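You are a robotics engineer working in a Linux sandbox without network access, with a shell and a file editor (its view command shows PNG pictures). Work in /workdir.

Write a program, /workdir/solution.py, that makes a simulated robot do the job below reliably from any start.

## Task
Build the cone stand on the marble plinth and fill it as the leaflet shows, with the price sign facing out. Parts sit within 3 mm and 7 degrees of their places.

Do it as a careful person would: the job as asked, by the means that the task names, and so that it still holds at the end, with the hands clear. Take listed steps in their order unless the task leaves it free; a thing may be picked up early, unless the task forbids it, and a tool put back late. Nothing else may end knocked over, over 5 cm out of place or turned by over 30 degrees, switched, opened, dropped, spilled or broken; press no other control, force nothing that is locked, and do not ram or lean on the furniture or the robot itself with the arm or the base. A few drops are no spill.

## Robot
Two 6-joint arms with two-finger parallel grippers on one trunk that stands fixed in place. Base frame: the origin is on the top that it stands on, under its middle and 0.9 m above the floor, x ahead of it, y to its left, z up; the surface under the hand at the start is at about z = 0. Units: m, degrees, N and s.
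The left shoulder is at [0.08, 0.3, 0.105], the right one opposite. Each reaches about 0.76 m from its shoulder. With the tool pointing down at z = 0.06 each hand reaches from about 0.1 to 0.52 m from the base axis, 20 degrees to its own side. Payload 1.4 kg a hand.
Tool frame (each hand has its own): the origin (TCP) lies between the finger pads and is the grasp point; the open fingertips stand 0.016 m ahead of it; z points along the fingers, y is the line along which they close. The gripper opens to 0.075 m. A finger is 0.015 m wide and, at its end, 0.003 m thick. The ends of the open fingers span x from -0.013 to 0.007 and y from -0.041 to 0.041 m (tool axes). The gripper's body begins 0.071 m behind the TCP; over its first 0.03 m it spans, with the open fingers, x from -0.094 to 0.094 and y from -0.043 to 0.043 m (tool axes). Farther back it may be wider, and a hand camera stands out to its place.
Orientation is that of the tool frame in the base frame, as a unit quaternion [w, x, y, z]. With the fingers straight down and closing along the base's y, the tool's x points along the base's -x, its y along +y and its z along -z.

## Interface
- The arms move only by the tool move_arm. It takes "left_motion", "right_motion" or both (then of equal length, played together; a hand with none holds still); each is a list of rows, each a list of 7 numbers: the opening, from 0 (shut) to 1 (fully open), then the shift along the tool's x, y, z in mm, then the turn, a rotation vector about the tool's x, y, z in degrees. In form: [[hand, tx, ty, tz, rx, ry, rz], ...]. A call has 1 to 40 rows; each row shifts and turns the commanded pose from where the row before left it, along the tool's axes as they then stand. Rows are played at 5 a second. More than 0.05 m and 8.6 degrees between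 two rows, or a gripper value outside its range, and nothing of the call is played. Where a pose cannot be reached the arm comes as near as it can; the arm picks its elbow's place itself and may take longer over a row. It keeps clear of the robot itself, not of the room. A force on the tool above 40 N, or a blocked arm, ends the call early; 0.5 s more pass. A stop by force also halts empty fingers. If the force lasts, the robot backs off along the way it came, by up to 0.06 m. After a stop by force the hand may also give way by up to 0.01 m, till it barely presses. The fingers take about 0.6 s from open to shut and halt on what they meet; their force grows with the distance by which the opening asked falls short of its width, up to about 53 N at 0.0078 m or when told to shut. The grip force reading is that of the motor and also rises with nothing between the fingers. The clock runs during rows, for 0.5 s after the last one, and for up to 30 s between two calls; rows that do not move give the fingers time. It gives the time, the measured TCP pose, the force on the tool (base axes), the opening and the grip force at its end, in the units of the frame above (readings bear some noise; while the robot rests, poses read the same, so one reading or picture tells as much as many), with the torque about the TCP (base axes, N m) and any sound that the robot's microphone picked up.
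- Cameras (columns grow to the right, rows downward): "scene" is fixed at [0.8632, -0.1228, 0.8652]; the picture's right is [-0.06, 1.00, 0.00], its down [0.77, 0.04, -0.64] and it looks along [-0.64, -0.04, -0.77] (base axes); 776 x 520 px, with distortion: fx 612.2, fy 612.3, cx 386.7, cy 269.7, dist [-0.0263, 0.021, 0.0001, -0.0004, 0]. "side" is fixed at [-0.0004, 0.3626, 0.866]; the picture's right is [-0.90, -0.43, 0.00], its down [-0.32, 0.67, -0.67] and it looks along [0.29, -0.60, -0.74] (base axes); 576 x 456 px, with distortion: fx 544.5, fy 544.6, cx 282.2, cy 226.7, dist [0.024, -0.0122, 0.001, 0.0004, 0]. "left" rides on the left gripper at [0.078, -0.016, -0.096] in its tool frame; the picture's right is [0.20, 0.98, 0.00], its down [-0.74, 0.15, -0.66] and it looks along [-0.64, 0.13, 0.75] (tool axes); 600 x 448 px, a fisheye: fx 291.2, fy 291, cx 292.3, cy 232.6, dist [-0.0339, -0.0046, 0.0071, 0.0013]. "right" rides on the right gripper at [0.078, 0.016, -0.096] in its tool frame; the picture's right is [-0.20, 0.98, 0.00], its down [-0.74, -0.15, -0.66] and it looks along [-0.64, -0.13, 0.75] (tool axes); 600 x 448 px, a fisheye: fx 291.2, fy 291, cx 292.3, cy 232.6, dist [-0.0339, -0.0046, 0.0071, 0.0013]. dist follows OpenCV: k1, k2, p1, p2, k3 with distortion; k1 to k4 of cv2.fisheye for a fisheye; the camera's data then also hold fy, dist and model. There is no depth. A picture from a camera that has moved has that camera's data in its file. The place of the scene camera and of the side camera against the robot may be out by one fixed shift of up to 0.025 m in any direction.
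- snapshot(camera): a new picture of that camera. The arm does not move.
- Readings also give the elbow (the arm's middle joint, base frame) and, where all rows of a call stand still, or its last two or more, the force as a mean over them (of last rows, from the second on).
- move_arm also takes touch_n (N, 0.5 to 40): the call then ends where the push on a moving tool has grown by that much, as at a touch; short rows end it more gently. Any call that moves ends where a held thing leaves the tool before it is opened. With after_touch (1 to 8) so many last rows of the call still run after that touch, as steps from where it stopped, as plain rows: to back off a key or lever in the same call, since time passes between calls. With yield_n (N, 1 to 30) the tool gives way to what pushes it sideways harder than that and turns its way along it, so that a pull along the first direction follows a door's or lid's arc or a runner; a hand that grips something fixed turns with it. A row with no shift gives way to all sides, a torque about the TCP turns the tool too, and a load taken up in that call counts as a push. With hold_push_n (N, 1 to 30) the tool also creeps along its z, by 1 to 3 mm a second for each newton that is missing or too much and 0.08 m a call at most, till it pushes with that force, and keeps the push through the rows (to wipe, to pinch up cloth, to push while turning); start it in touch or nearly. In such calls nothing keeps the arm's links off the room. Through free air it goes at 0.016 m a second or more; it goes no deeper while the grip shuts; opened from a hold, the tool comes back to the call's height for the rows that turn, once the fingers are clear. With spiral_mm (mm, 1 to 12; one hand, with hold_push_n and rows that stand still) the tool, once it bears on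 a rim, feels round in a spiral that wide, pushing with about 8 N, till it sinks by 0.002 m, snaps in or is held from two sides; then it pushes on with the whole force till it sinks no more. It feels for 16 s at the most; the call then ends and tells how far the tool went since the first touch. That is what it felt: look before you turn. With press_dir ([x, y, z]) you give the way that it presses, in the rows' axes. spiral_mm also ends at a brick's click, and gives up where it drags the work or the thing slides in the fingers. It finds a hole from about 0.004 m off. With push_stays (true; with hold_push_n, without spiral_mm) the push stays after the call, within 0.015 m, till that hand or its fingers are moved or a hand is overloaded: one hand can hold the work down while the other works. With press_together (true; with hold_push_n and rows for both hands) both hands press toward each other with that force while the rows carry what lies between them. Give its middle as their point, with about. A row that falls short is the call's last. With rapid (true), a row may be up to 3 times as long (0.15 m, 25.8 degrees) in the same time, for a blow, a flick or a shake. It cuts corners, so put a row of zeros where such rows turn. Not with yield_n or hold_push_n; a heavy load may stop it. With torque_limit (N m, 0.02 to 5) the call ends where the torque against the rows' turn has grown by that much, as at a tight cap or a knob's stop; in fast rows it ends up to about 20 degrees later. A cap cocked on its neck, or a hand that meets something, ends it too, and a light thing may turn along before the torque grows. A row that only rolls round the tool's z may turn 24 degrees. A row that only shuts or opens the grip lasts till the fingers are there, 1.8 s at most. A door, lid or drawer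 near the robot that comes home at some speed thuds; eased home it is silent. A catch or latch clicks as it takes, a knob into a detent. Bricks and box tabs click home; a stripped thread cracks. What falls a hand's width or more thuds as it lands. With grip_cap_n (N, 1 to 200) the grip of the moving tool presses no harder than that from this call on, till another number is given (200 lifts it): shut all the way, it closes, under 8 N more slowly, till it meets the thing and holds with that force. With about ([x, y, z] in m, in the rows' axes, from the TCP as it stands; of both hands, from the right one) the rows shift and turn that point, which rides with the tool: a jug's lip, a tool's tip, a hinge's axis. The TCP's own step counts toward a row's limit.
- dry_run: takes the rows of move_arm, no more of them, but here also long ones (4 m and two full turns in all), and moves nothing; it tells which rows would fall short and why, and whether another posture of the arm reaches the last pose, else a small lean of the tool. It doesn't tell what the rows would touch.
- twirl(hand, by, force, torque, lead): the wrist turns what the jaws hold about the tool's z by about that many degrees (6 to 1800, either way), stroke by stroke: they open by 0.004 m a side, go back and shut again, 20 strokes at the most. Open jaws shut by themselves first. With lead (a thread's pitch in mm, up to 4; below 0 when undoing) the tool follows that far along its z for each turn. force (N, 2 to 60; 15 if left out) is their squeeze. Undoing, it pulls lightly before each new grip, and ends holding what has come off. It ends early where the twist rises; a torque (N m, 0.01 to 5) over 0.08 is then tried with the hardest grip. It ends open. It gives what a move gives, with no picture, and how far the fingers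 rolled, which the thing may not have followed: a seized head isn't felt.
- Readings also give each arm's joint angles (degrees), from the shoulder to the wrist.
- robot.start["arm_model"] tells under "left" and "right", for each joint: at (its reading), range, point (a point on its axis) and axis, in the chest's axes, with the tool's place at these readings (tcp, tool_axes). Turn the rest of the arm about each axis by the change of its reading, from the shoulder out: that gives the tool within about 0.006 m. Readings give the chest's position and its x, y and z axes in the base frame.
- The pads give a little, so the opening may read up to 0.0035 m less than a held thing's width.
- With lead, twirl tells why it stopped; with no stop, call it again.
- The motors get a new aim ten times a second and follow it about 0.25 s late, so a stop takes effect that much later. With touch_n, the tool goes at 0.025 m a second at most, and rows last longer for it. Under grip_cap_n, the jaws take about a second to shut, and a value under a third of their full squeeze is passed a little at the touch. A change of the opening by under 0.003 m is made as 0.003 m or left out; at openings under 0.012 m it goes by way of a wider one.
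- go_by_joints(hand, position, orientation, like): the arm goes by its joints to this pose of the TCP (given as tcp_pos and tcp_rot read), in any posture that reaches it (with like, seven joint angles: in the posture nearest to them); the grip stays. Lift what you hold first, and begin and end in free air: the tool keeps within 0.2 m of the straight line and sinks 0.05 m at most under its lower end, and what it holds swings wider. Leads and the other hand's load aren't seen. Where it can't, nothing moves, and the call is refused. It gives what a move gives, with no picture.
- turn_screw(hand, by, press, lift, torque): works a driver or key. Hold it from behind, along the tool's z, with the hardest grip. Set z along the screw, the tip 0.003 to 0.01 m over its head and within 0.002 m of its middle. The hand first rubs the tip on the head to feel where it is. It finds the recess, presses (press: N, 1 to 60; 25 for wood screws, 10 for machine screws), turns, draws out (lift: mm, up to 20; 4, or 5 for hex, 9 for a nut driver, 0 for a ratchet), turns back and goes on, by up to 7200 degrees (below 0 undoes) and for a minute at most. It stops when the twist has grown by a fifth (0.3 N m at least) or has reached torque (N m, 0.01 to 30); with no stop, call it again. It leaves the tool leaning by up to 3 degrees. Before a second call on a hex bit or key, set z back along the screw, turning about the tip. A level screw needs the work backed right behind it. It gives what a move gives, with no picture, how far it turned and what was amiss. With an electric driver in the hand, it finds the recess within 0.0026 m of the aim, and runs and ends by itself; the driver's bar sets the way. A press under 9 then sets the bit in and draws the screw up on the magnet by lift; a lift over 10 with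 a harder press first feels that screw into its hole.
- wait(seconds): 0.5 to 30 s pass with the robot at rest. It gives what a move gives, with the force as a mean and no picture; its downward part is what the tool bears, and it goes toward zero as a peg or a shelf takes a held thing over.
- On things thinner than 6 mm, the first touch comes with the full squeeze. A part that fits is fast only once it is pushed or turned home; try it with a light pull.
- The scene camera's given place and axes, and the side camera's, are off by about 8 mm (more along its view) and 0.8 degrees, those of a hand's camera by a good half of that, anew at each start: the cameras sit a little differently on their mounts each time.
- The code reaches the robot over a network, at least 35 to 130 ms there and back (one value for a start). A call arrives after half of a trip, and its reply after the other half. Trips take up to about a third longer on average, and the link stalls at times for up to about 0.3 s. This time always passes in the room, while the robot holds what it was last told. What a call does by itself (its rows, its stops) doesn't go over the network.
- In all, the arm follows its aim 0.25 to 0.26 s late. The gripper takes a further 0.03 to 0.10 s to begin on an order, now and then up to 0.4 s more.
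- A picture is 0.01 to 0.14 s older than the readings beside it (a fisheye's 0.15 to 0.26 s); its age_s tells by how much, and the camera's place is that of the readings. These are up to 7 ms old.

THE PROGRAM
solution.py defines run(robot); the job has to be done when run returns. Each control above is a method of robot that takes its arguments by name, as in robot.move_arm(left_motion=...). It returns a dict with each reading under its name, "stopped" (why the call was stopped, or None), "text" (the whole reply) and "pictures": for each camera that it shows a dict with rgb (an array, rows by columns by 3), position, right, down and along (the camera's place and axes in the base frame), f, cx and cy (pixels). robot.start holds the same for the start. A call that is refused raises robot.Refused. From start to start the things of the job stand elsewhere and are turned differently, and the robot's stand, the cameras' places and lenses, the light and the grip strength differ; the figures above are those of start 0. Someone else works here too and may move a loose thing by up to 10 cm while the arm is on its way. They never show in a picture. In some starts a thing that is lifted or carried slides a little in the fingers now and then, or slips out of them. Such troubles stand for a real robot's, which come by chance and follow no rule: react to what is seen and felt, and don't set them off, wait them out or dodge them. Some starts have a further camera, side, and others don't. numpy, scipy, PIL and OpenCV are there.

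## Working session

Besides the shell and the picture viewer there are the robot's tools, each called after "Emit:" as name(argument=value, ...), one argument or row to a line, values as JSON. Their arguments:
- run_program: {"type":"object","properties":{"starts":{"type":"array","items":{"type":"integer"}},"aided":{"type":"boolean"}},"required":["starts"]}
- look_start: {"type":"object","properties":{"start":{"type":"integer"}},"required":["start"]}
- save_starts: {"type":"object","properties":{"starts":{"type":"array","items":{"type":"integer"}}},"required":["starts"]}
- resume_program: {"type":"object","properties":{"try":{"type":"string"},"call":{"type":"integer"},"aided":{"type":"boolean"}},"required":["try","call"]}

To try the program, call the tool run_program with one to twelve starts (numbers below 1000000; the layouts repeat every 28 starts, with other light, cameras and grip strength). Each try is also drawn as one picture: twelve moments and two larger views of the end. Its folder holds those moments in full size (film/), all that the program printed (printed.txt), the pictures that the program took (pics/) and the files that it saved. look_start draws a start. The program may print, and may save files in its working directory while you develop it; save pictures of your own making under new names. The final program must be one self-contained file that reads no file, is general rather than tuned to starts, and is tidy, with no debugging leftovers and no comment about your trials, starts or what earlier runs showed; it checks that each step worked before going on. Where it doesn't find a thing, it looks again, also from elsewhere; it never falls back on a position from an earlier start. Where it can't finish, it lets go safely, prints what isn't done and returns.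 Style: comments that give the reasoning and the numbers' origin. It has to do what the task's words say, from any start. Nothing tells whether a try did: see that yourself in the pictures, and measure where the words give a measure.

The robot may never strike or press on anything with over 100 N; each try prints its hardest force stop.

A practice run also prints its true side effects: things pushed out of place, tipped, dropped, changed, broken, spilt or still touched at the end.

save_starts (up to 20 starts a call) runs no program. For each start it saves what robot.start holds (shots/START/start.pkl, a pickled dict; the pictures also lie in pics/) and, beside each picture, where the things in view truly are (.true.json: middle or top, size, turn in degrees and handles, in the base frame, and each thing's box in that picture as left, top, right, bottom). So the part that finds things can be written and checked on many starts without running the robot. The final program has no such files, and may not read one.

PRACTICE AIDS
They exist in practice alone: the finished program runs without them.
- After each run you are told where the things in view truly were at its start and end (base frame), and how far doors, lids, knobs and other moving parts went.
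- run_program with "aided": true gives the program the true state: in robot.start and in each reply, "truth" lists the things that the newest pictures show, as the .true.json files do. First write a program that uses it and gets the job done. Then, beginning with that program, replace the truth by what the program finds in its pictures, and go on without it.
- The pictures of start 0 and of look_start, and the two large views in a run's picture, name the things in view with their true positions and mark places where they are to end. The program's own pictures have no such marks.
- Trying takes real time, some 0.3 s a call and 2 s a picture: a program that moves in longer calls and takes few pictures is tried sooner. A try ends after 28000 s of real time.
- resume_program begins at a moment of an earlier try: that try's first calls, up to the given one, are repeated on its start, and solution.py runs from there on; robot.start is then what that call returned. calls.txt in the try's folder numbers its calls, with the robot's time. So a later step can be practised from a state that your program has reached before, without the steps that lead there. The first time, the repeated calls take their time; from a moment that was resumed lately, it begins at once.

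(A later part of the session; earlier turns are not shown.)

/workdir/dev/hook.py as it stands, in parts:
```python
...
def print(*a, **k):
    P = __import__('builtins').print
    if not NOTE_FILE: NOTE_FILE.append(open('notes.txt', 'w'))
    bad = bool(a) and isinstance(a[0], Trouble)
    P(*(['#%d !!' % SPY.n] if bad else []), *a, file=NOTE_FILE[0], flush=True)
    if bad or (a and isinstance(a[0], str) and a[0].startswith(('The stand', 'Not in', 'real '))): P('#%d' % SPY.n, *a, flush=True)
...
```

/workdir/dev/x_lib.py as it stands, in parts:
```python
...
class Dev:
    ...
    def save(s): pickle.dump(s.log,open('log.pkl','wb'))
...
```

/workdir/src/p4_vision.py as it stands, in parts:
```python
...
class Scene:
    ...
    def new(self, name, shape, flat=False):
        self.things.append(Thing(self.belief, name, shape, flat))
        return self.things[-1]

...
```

Emit:
run_program(
  starts=[3384,3385,3386,3387],
)

```text
start 3384: the program ran to its end; ended at 1148 s after 376 calls; force stops 0; side effects: none; picture: runs/022_start3384/film.png
truly, at the start (base frame, m): marble plinth middle [0.298, -0.15, 0.011], turned 123.0 degrees; pink upright middle [0.229, -0.517, 0.054], turned 0.0 degrees; pink upright middle [0.319, -0.517, 0.054], turned 0.0 degrees; white holed shelf middle [0.309, -0.397, 0.028], turned 0.0 degrees; price sign middle [0.409, -0.516, 0.036], turned -90.0 degrees; red snack cone middle [0.348, 0.34, 0.017], turned 56.0 degrees; yellow snack cone middle [0.307, 0.104, 0.027], turned -121.0 degrees; green snack cone middle [0.555, 0.169, 0.067], turned -164.0 degrees; water bottle cap middle [0.394, 0.337, 0.007], turned -94.0 degrees; wooden cone board middle [0.391, 0.153, 0.03], turned -90.0 degrees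; leaflet middle [0.544, -0.22, 0.133], turned -90.0 degrees; wooden parts board middle [0.309, -0.447, 0.012], turned -90.0 degrees; water bottle middle [0.678, 0.204, 0.106], turned -98.0 degrees; small black dish middle [0.755, -0.375, 0.015], turned -90.0 degrees; purple mug middle [0.603, -0.613, 0.046], turned 25.0 degrees; empty flavouring bottle middle [0.776, -0.352, 0.029], turned -90.0 degrees
truly, at the end (base frame, m): marble plinth middle [0.298, -0.15, 0.011], turned 123.0 degrees; pink upright middle [0.223, -0.061, 0.052], turned 33.0 degrees; pink upright middle [0.348, -0.254, 0.052], turned 33.0 degrees; white holed shelf middle [0.286, -0.157, 0.082], turned -57.0 degrees; price sign middle [0.331, -0.128, 0.034], turned 124.0 degrees; red snack cone middle [0.323, -0.213, 0.075], turned -118.0 degrees; yellow snack cone middle [0.287, -0.156, 0.075], turned -162.0 degrees; green snack cone middle [0.25, -0.099, 0.075], turned 81.0 degrees; wooden parts board middle [0.309, -0.447, 0.012], turned -90.0 degrees; water bottle cap middle [0.394, 0.337, 0.007], turned -94.0 degrees
truly, parts that move: gas lighter trigger slides from 0 (shut) to 6 (open) mm: -0 at the start, -0 to -0 on the way, -0 at the end
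The stand is built and filled.

start 3385: the program ran to its end; ended at 1071 s after 352 calls; force stops 0; side effects: none; picture: runs/022_start3385/film.png
truly, at the start (base frame, m): marble plinth middle [0.268, -0.144, 0.011], turned -143.0 degrees; pink upright middle [0.234, -0.556, 0.054], turned 0.0 degrees; pink upright middle [0.324, -0.556, 0.054], turned 0.0 degrees; white holed shelf middle [0.314, -0.436, 0.028], turned 0.0 degrees; price sign middle [0.414, -0.556, 0.036], turned -90.0 degrees; red snack cone middle [0.568, 0.118, 0.067], turned -61.0 degrees; yellow snack cone middle [0.438, 0.125, 0.027], turned 94.0 degrees; green snack cone middle [0.287, 0.076, 0.027], turned -6.0 degrees; water bottle cap middle [0.382, 0.312, 0.007], turned -90.0 degrees; wooden cone board middle [0.403, 0.155, 0.03], turned -90.0 degrees; wooden parts board middle [0.314, -0.486, 0.012], turned -90.0 degrees; water bottle middle [0.678, 0.204, 0.106], turned -98.0 degrees
truly, at the end (base frame, m): marble plinth middle [0.268, -0.144, 0.011], turned -143.0 degrees; pink upright middle [0.185, -0.225, 0.052], turned -53.0 degrees; pink upright middle [0.368, -0.085, 0.052], turned -53.0 degrees; white holed shelf middle [0.277, -0.155, 0.082], turned 37.0 degrees; price sign middle [0.244, -0.112, 0.034], turned -143.0 degrees; red snack cone middle [0.331, -0.114, 0.075], turned -170.0 degrees; yellow snack cone middle [0.277, -0.154, 0.075], turned 67.0 degrees; green snack cone middle [0.222, -0.196, 0.075], turned 37.0 degrees; wooden parts board middle [0.314, -0.486, 0.012], turned -90.0 degrees
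truly, parts that move: gas lighter trigger slides from 0 (shut) to 6 (open) mm: -0 at the start, -0 to -0 on the way, -0 at the end
The stand is built and filled.

start 3386: the program ran to its end; ended at 1179 s after 401 calls; force stops 0; side effects: none; picture: runs/022_start3386/film.png
truly, at the start (base frame, m): marble plinth middle [0.215, 0.041, 0.011], turned -3.0 degrees; pink upright middle [0.182, -0.32, 0.054], turned -4.0 degrees; pink upright middle [0.272, -0.326, 0.054], turned -4.0 degrees; white holed shelf middle [0.271, -0.206, 0.028], turned -4.0 degrees; price sign middle [0.362, -0.333, 0.036], turned -94.0 degrees; red snack cone middle [0.519, 0.335, 0.027], turned 103.0 degrees; yellow snack cone middle [0.532, 0.475, 0.027], turned -112.0 degrees; green snack cone middle [0.316, 0.486, 0.027], turned -117.0 degrees; water bottle cap middle [0.389, 0.537, 0.007], turned -88.0 degrees; wooden parts board middle [0.267, -0.256, 0.012], turned -94.0 degrees; wooden cone board middle [0.414, 0.381, 0.03], turned -88.0 degrees; purple mug middle [0.627, -0.397, 0.046], turned 22.0 degrees; leaflet middle [0.518, -0.048, 0.133], turned -94.0 degrees; zested lime middle [0.73, -0.16, 0.027], turned -159.0 degrees; small black dish middle [0.755, -0.175, 0.015], turned -90.0 degrees; water bottle middle [0.688, 0.437, 0.106], turned -96.0 degrees
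truly, at the end (base frame, m): marble plinth middle [0.215, 0.041, 0.011], turned -3.0 degrees; pink upright middle [0.33, 0.049, 0.052], turned 87.0 degrees; pink upright middle [0.1, 0.062, 0.052], turned -93.0 degrees; white holed shelf middle [0.215, 0.056, 0.082], turned 177.0 degrees; price sign middle [0.212, 0.001, 0.034], turned -2.0 degrees; red snack cone middle [0.148, 0.058, 0.075], turned 27.0 degrees; yellow snack cone middle [0.215, 0.055, 0.075], turned -34.0 degrees; green snack cone middle [0.282, 0.051, 0.075], turned -4.0 degrees; water bottle cap middle [0.389, 0.537, 0.007], turned -88.0 degrees; wooden cone board middle [0.414, 0.381, 0.03], turned -88.0 degrees; wooden parts board middle [0.267, -0.256, 0.012], turned -94.0 degrees
The stand is built and filled.

start 3387: the program ran to its end; ended at 1253 s after 412 calls; force stops 0; side effects: none; picture: runs/022_start3387/film.png
truly, at the start (base frame, m): marble plinth middle [0.28, -0.171, 0.011], turned 178.0 degrees; pink upright middle [0.224, -0.515, 0.054], turned -1.0 degrees; pink upright middle [0.314, -0.516, 0.054], turned -1.0 degrees; white holed shelf middle [0.307, -0.396, 0.028], turned -1.0 degrees; price sign middle [0.404, -0.518, 0.036], turned -91.0 degrees; red snack cone middle [0.526, 0.085, 0.027], turned -26.0 degrees; yellow snack cone middle [0.374, 0.092, 0.027], turned 162.0 degrees; green snack cone middle [0.272, 0.145, 0.077], turned 162.0 degrees; water bottle cap middle [0.382, 0.312, 0.007], turned -90.0 degrees; wooden cone board middle [0.403, 0.155, 0.03], turned -90.0 degrees; leaflet middle [0.546, -0.225, 0.133], turned -91.0 degrees; wooden parts board middle [0.306, -0.446, 0.012], turned -91.0 degrees; water bottle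 middle [0.678, 0.204, 0.106], turned -98.0 degrees; purple mug middle [0.679, -0.529, 0.046], turned -1.0 degrees; small black dish middle [0.755, -0.375, 0.015], turned -90.0 degrees; empty flavouring bottle middle [0.776, -0.352, 0.029], turned -90.0 degrees
truly, at the end (base frame, m): marble plinth middle [0.28, -0.171, 0.011], turned 178.0 degrees; pink upright middle [0.165, -0.182, 0.052], turned 88.0 degrees; pink upright middle [0.395, -0.188, 0.052], turned 88.0 degrees; white holed shelf middle [0.28, -0.185, 0.082], turned -2.0 degrees; price sign middle [0.282, -0.131, 0.034], turned 178.0 degrees; red snack cone middle [0.347, -0.188, 0.075], turned -50.0 degrees; yellow snack cone middle [0.28, -0.186, 0.075], turned -121.0 degrees; green snack cone middle [0.211, -0.184, 0.075], turned 71.0 degrees; wooden parts board middle [0.306, -0.446, 0.012], turned -91.0 degrees; water bottle cap middle [0.382, 0.312, 0.007], turned -90.0 degrees
truly, parts that move: gas lighter trigger slides from 0 (shut) to 6 (open) mm: -0 at the start, -0 to -0 on the way, -0 at the end
The stand is built and filled.
```

```bash
cd /workdir && python chk.py <<'EOF'
3384 truly, at the end (base frame, m): marble plinth middle [0.298, -0.15, 0.011], turned 123.0 degrees; pink upright middle [0.223, -0.061, 0.052], turned 33.0 degrees; pink upright middle [0.348, -0.254, 0.052], turned 33.0 degrees; white holed shelf middle [0.286, -0.157, 0.082], turned -57.0 degrees; price sign middle [0.331, -0.128, 0.034], turned 124.0 degrees; red snack cone middle [0.323, -0.213, 0.075], turned -118.0 degrees; yellow snack cone middle [0.287, -0.156, 0.075], turned -162.0 degrees; green snack cone middle [0.25, -0.099, 0.075], turned 81.0 degrees; wooden parts board middle [0.309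, -0.447, 0.012], turned -90.0 degrees; water bottle cap middle [0.394, 0.337, 0.007], turned -94.0 degrees
3385 truly, at the end (base frame, m): marble plinth middle [0.268, -0.144, 0.011], turned -143.0 degrees; pink upright middle [0.185, -0.225, 0.052], turned -53.0 degrees; pink upright middle [0.368, -0.085, 0.052], turned -53.0 degrees; white holed shelf middle [0.277, -0.155, 0.082], turned 37.0 degrees; price sign middle [0.244, -0.112, 0.034], turned -143.0 degrees; red snack cone middle [0.331, -0.114, 0.075], turned -170.0 degrees; yellow snack cone middle [0.277, -0.154, 0.075], turned 67.0 degrees; green snack cone middle [0.222, -0.196, 0.075], turned 37.0 degrees; wooden parts board middle [0.314, -0.486, 0.012], turned -90.0 degrees
3386 truly, at the end (base frame, m): marble plinth middle [0.215, 0.041, 0.011], turned -3.0 degrees; pink upright middle [0.33, 0.049, 0.052], turned 87.0 degrees; pink upright middle [0.1, 0.062, 0.052], turned -93.0 degrees; white holed shelf middle [0.215, 0.056, 0.082], turned 177.0 degrees; price sign middle [0.212, 0.001, 0.034], turned -2.0 degrees; red snack cone middle [0.148, 0.058, 0.075], turned 27.0 degrees; yellow snack cone middle [0.215, 0.055, 0.075], turned -34.0 degrees; green snack cone middle [0.282, 0.051, 0.075], turned -4.0 degrees; water bottle cap middle [0.389, 0.537, 0.007], turned -88.0 degrees; wooden cone board middle [0.414, 0.381, 0.03], turned -88.0 degrees; wooden parts board middle [0.267, -0.256, 0.012], turned -94.0 degrees
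3387 truly, at the end (base frame, m): marble plinth middle [0.28, -0.171, 0.011], turned 178.0 degrees; pink upright middle [0.165, -0.182, 0.052], turned 88.0 degrees; pink upright middle [0.395, -0.188, 0.052], turned 88.0 degrees; white holed shelf middle [0.28, -0.185, 0.082], turned -2.0 degrees; price sign middle [0.282, -0.131, 0.034], turned 178.0 degrees; red snack cone middle [0.347, -0.188, 0.075], turned -50.0 degrees; yellow snack cone middle [0.28, -0.186, 0.075], turned -121.0 degrees; green snack cone middle [0.211, -0.184, 0.075], turned 71.0 degrees; wooden parts board middle [0.306, -0.446, 0.012], turned -91.0 degrees; water bottle cap middle [0.382, 0.312, 0.007], turned -90.0 degrees
EOF
for s in 3384 3385 3386 3387; do echo == $s; cat runs/022_start$s/printed.txt; grep -i -n "thud\|left the tool\|slip\|stopped" runs/022_start$s/calls.txt | head -5; done
```

```text
3384 7 max 1.8 mm 1 deg | pink 1.0 pink 0.6 white 0.6 price 0.7 red 1.7 yello 1.8 green 1.5
3385 7 max 1.2 mm 0 deg | pink 0.3 pink 0.5 white 0.5 price 0.4 red 0.4 yello 1.2 green 0.5
3386 7 max 1.7 mm 1 deg | pink 0.7 pink 1.2 white 1.3 price 0.9 red 0.7 yello 0.8 green 1.7
3387 7 max 1.3 mm 0 deg | pink 0.5 pink 0.5 white 0.4 price 0.9 red 1.3 yello 1.1 green 1.1
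== 3384
The stand is built and filled.
== 3385
The stand is built and filled.
== 3386
The stand is built and filled.
== 3387
The stand is built and filled.
```

View /workdir/runs/022_start3387/film.png

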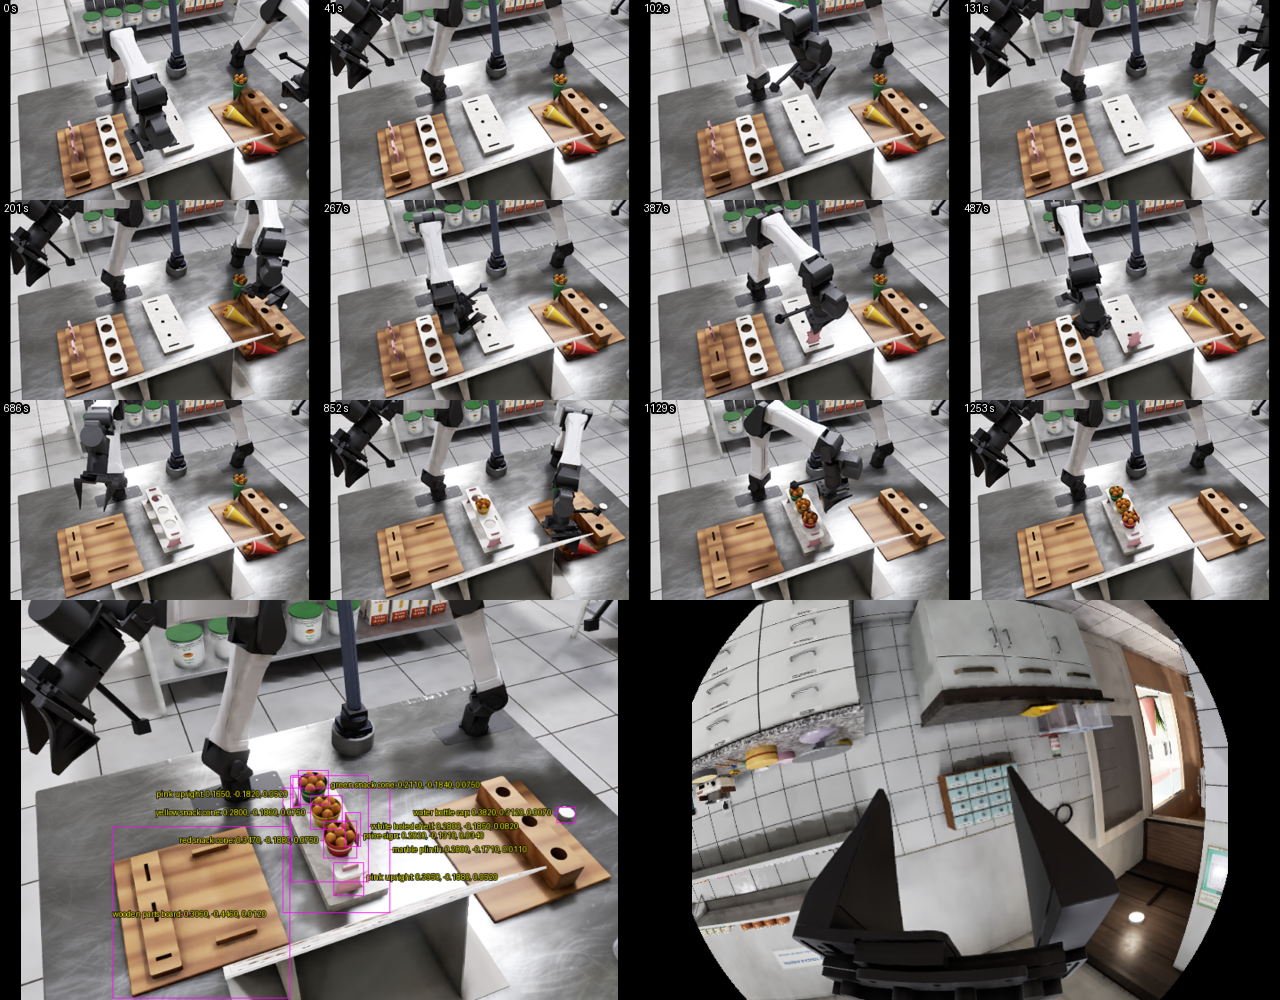

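```bash
cd /workdir && sed -n 1,40p solution.py && echo ... && sed -n '/^def run(/,$p' solution.py && grep -n -i "leaflet" solution.py; tail -n 130 solution.py | head -110
```

```text
"""Build the cone stand on the marble plinth and fill it as the leaflet shows.

The leaflet's steps: two uprights into the plinth's end slots, the shelf onto their tabs, the
red, yellow and green cone into the shelf (left to right, seen from the sign's side; one step,
so in any order), and last the price sign into its slot with the text facing out.

The arms read their own pose wrong by several degrees, while the slots leave half a millimetre
of play. So the program fits the outlines of the known shapes to the pictures of the hand cameras
and the scene camera, and feeds them to one Kalman filter, which learns the errors of both arms
together with the places of all things. Grasps, views and paths are planned on that estimate,
and every pick and every placing is checked in new pictures.

Lengths are in mm and angles in radians; the robot's interface is converted where it is called.
"""
import collections
import copy
import itertools

import cv2
import numpy as np
from numpy.linalg import inv, norm
from scipy.spatial.transform import Rotation

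DEG = np.pi / 180
X, Y, Z = np.eye(3)
EYE = np.eye(4)
RANDOM = np.random.default_rng(1)


class Trouble(Exception):
    """A step did not work; the message says what is amiss."""


class NotFound(Trouble):
    """A search of the whole table was in vain."""


# ---------------------------------------------------------------- poses
# Poses are 4 x 4 matrices. All helpers also take stacks of them.

...
def run(robot):
    job = Job(robot)
    try:
        job.build()
    except Trouble as trouble:
        print(trouble)
    finally:
        job.finish()
1:"""Build the cone stand on the marble plinth and fill it as the leaflet shows.
3:The leaflet's steps: two uprights into the plinth's end slots, the shelf onto their tabs, the
506:def leaflet_shape():
1734:        self.leaflet = new('leaflet', leaflet_shape(), flat=True)
1741:        # Where the parts wait on their board, and where the leaflet has them.
1766:        the far side, where the leaflet and the bottle stand."""
1773:        wanted = [self.plinth, self.parts_board, self.cone_board, self.leaflet, *self.cones]
2058:        """The part that the leaflet's order calls for; None when all are done."""
2121:        """Works through the leaflet. A step that fails is planned anew from what is seen then."""
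            distance, angle = self.offset(thing, self.goals[thing])
            if distance < 2.4 and angle < 5.5 * DEG:  # a little within the task's 3 mm and 7 degrees
                thing.hand_over(self.plinth, spread(0.5, 1))
                self.done.add(thing)
            if thing in self.done or distance > 8:
                break
            thing.loosen(thing.leeway / 2)
        return thing in self.done

    def next_upright(self):
        """Either upright may go into either slot, so they take the less risky way round. That may
        mean moving one over, if it stands in the only slot that the other can be brought to."""
        risks = {}
        for upright in self.uprights:
            if not upright.is_sure:
                self.locate(upright)
            for slot in self.end_slots:
                risks[upright, slot] = 0
                if self.offset(upright, slot)[0] > 20:
                    risks[upright, slot] = 3 + min(self.plan(upright, slot, self.stopovers(upright)).risk, 40)
        ways = [list(zip(self.uprights, slots)) for slots in itertools.permutations(self.end_slots)]
        self.goals.update(min(ways, key=lambda pairs: sum(risks[pair] for pair in pairs)))
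        waiting = [part for part in self.uprights if part not in self.done or risks[part, self.goals[part]]]
        return min(waiting, key=lambda upright: (all(risks[upright, slot] for slot in self.end_slots),
                                                 risks[upright, self.goals[upright]] + self.failures[upright]))

    def next_part(self):
        """The part that the leaflet's order calls for; None when all are done."""
        for part in self.goals:
            if part.held or not part.known:  # a lost part may lie anywhere, so nothing else can go on
                return part
        if not self.done >= set(self.uprights):
            return self.next_upright()
        red, yellow, green = self.cones  # the middle one goes in best while it has no neighbours
        cones = sorted([yellow, red, green], key=lambda cone: self.failures[cone])
        return next((part for part in [self.shelf, *cones, self.sign] if part not in self.done), None)

    def advance(self, thing):
        """Takes a thing to its place or to a stopover, and checks the outcome."""
        if thing.held and not thing.is_sure and not self.inspect(self.other(thing.carrier), [thing]) >= {thing}:
            self.put_down(thing)  # it has shifted in the fingers, and is easier to find on the table
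        if self.cap.known and not self.cap.is_sure and self.cap.misses:
            self.cap.lose()  # too small to be worth a search; it is found again in passing
        for other in self.scene.things:  # whatever has been moved may be in the way
            if other.confirmed and other.misses > 1 and not other.held and other is not thing:
                self.check(other) if other in self.done else self.locate(other)
        if not self.plinth.is_sure:
            self.locate(self.plinth)
        if not thing.carrier and thing not in self.cones:  # shadows can pass for a fallen plate
            thing.confirmed = False
        if not thing.held and self.check(thing):
            return
        goal, stopovers = self.goals[thing], []
        while True:
            step = self.plan(thing, goal, itertools.chain(stopovers, self.stopovers(thing)))
            # A cone that lies awkwardly waits for its turn to come again: the others may make room.
            if step.risk > (9 + 6 * self.failures[thing] if thing in self.cones and not thing.held else 40):
                if thing.held:
                    self.put_down(thing)
                else:
                    self.fence(thing.pose[:2, 3])
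                    thing.loosen(thing.leeway)  # it may not lie quite as it seemed to
                raise Trouble(f'no good grasp brings the {thing.name} on')
            try:
                if thing.held:
                    self.place(thing, step.seat)
                    break
                self.pick(thing, step)
                stopovers = [step.seat]
            except Trouble:
                if thing.held or thing.is_sure:
                    step.arm.setbacks.append(step.tool)
                raise
        if step.seat is not goal:
            self.halts[thing] += 1
        elif not self.check(thing):
            raise Trouble(f'the {thing.name} has not stayed in its place')

    def review(self):
        """Looks the finished stand over; a part that does not show in its place is checked by itself."""
        parts, seen = list(self.goals), set()
        for part in parts:
            part.loosen(part.leeway / 3)
        for _ in range(3):
            seen |= self.inspect(self.arm_for(self.plinth.pose[:3, 3]), [self.plinth, *parts], (190, 300))
        for part in parts:
            if part not in seen or not part.is_sure or self.offset(part, self.goals[part])[0] > 2.4:
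                self.check(part)

    def build(self):
        """Works through the leaflet. A step that fails is planned anew from what is seen then."""
        self.explore()
        self.calibrate()
        for _ in range(60):  # seven parts, with ample room for stopovers and mishaps
            thing = None
            try:
                thing = self.next_part()
                if thing:
                    self.advance(thing)
                else:
                    self.review()
                    if self.done >= set(self.goals):
                        return
            except (Trouble, ValueError) as trouble:  # numpy raises the latter for a degenerate fit or path
                print(trouble)
                self.failures[thing] += 4 if isinstance(trouble, NotFound) else 1  # a search is long and thorough
                if self.failures[thing] > 10:
                    return

    def finish(self):
```

```bash
cd /workdir && ls; ls runs/022_start3387; find . -iname "*leaf*" | head -20
```

```text
__pycache__
a1.py
a2.py
a3.py
a4.py
a5.py
ana.py
cal18.pkl
chk.py
cm.py
dev
dv.py
e1.py
e2.py
e3.py
e4.py
e5.py
e6.py
ed.py
fake.py
geo.py
kin0.py
mk.sh
mkr.py
mont.py
pics
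rp.py
runs
sb.py
sh.py
shots
sim.py
solution.py
src
src_v1
src_v10
src_v2
src_v3
src_v4
src_v5
src_v6
src_v7
src_v8
src_v9
start0
t1.py
t10.py
t11.py
t12.py
t13.py
t14.py
t15.py
t16.py
t17.py
t18.py
t19.py
t2.py
t20.py
t21.py
t22.py
t23.py
t24.py
t25.py
t26.py
t27.py
t28.py
t29.py
t3.py
t30.py
t31.py
t32.py
t33.py
t34.py
t35.py
t36.py
t37.py
t38.py
t39.py
t4.py
t40.py
t41.py
t42.py
t43.py
t44.py
t5.py
t6.py
t7.py
t8.py
t9.py
tr.py
v
zm.py
calls.txt
film
film.png
pics
printed.txt
solution.py
./v/leaf.png
```

```bash
cd /workdir && ls runs/022_start3387/film && python - <<'EOF'
from PIL import Image
import glob
fs = sorted(glob.glob('runs/022_start3387/film/*'))
print(fs)
sel = [fs[i] for i in (0,7,8,9,10,11)]
ims = [Image.open(f).convert('RGB') for f in sel]
print(ims[0].size)
W,H = ims[0].size
box = (int(W*.12), int(H*.35), int(W*.72), H)
cr = [im.crop(box).resize((620, int(620*(box[3]-box[1])/(box[2]-box[0]))), Image.LANCZOS) for im in ims]
w,h = cr[0].size
M = Image.new('RGB',(w*3,h*2))
for i,c in enumerate(cr): M.paste(c,((i%3)*w,(i//3)*h))
M.save('v/order3387.png')
EOF
```

```text
00_0s.png
01_41s.png
02_102s.png
03_131s.png
04_201s.png
05_267s.png
06_387s.png
07_487s.png
08_686s.png
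09_852s.png
10_1129s.png
11_1253s.png
['runs/022_start3387/film/00_0s.png', 'runs/022_start3387/film/01_41s.png', 'runs/022_start3387/film/02_102s.png', 'runs/022_start3387/film/03_131s.png', 'runs/022_start3387/film/04_201s.png', 'runs/022_start3387/film/05_267s.png', 'runs/022_start3387/film/06_387s.png', 'runs/022_start3387/film/07_487s.png', 'runs/022_start3387/film/08_686s.png', 'runs/022_start3387/film/09_852s.png', 'runs/022_start3387/film/10_1129s.png', 'runs/022_start3387/film/11_1253s.png']
(640, 400)
```

View /workdir/v/order3387.png

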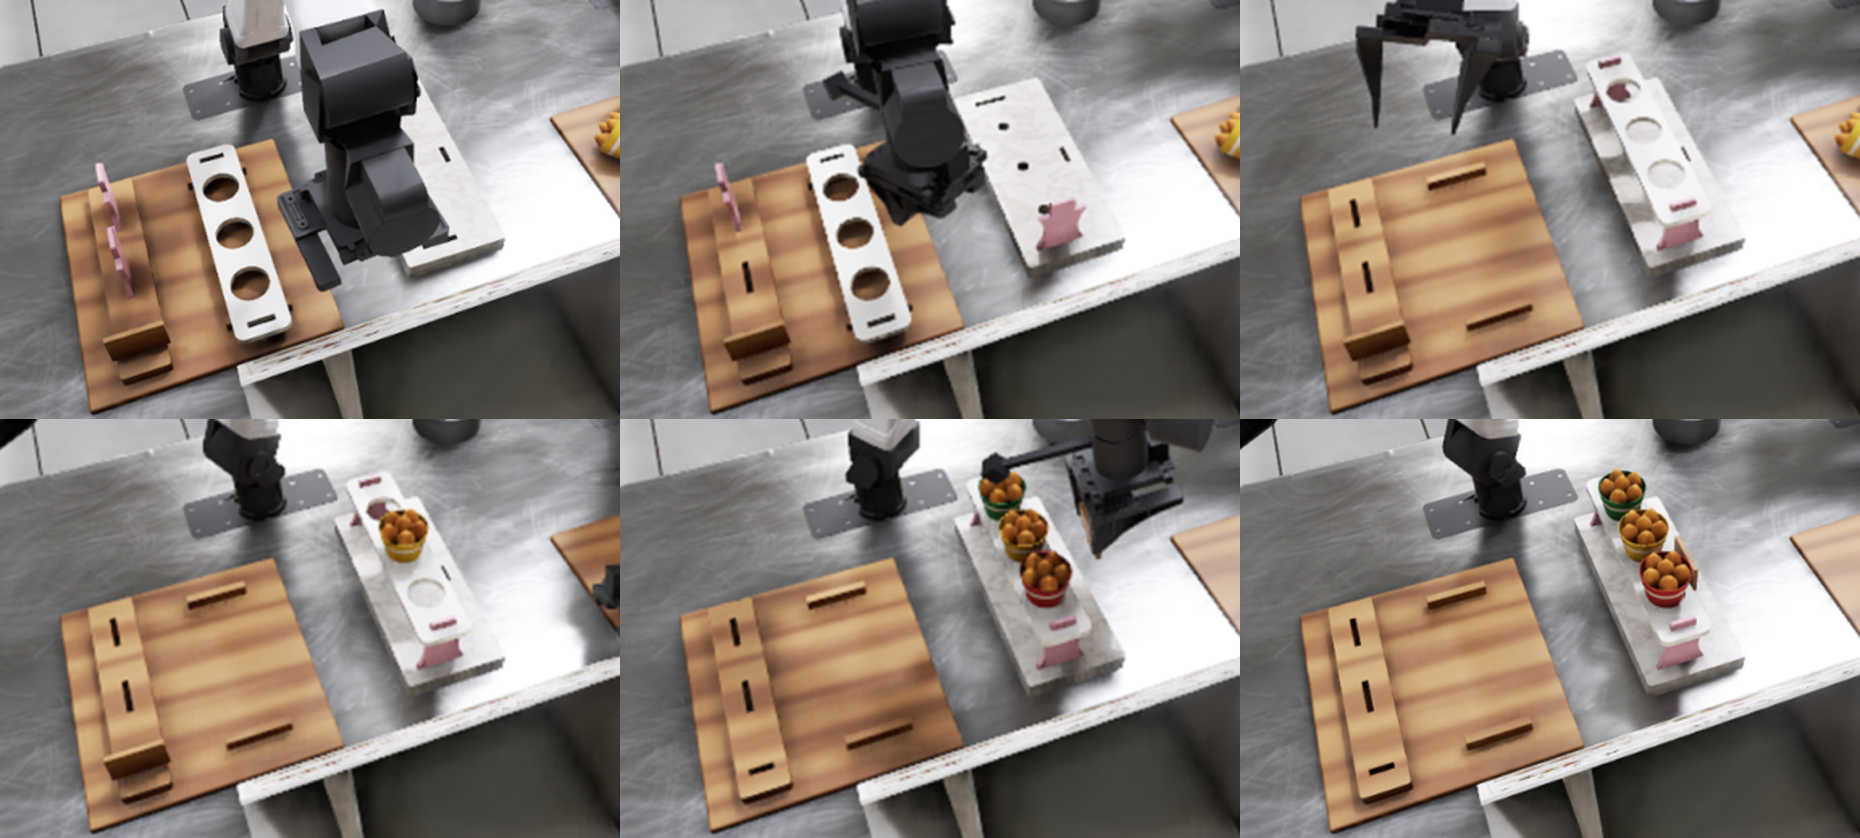

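View /workdir/v/leaf.png

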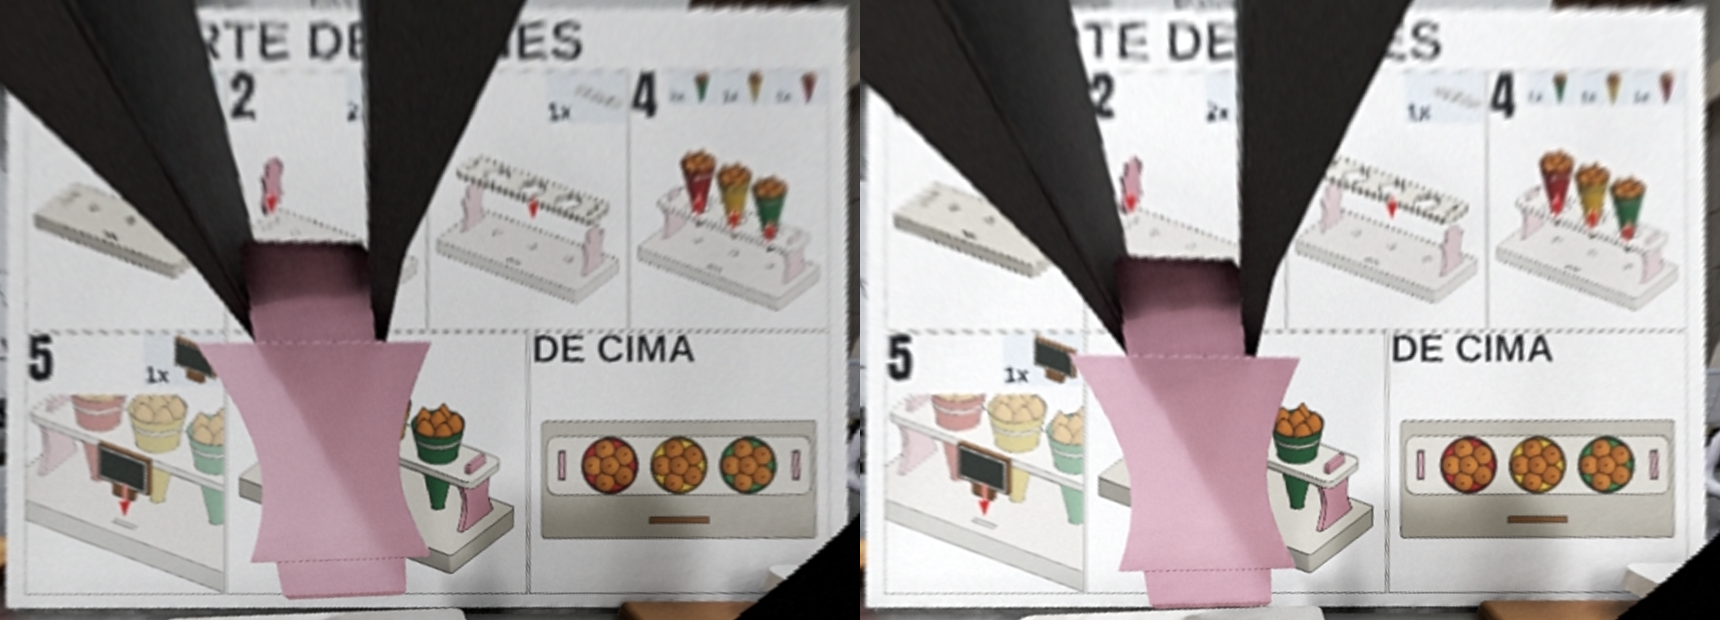

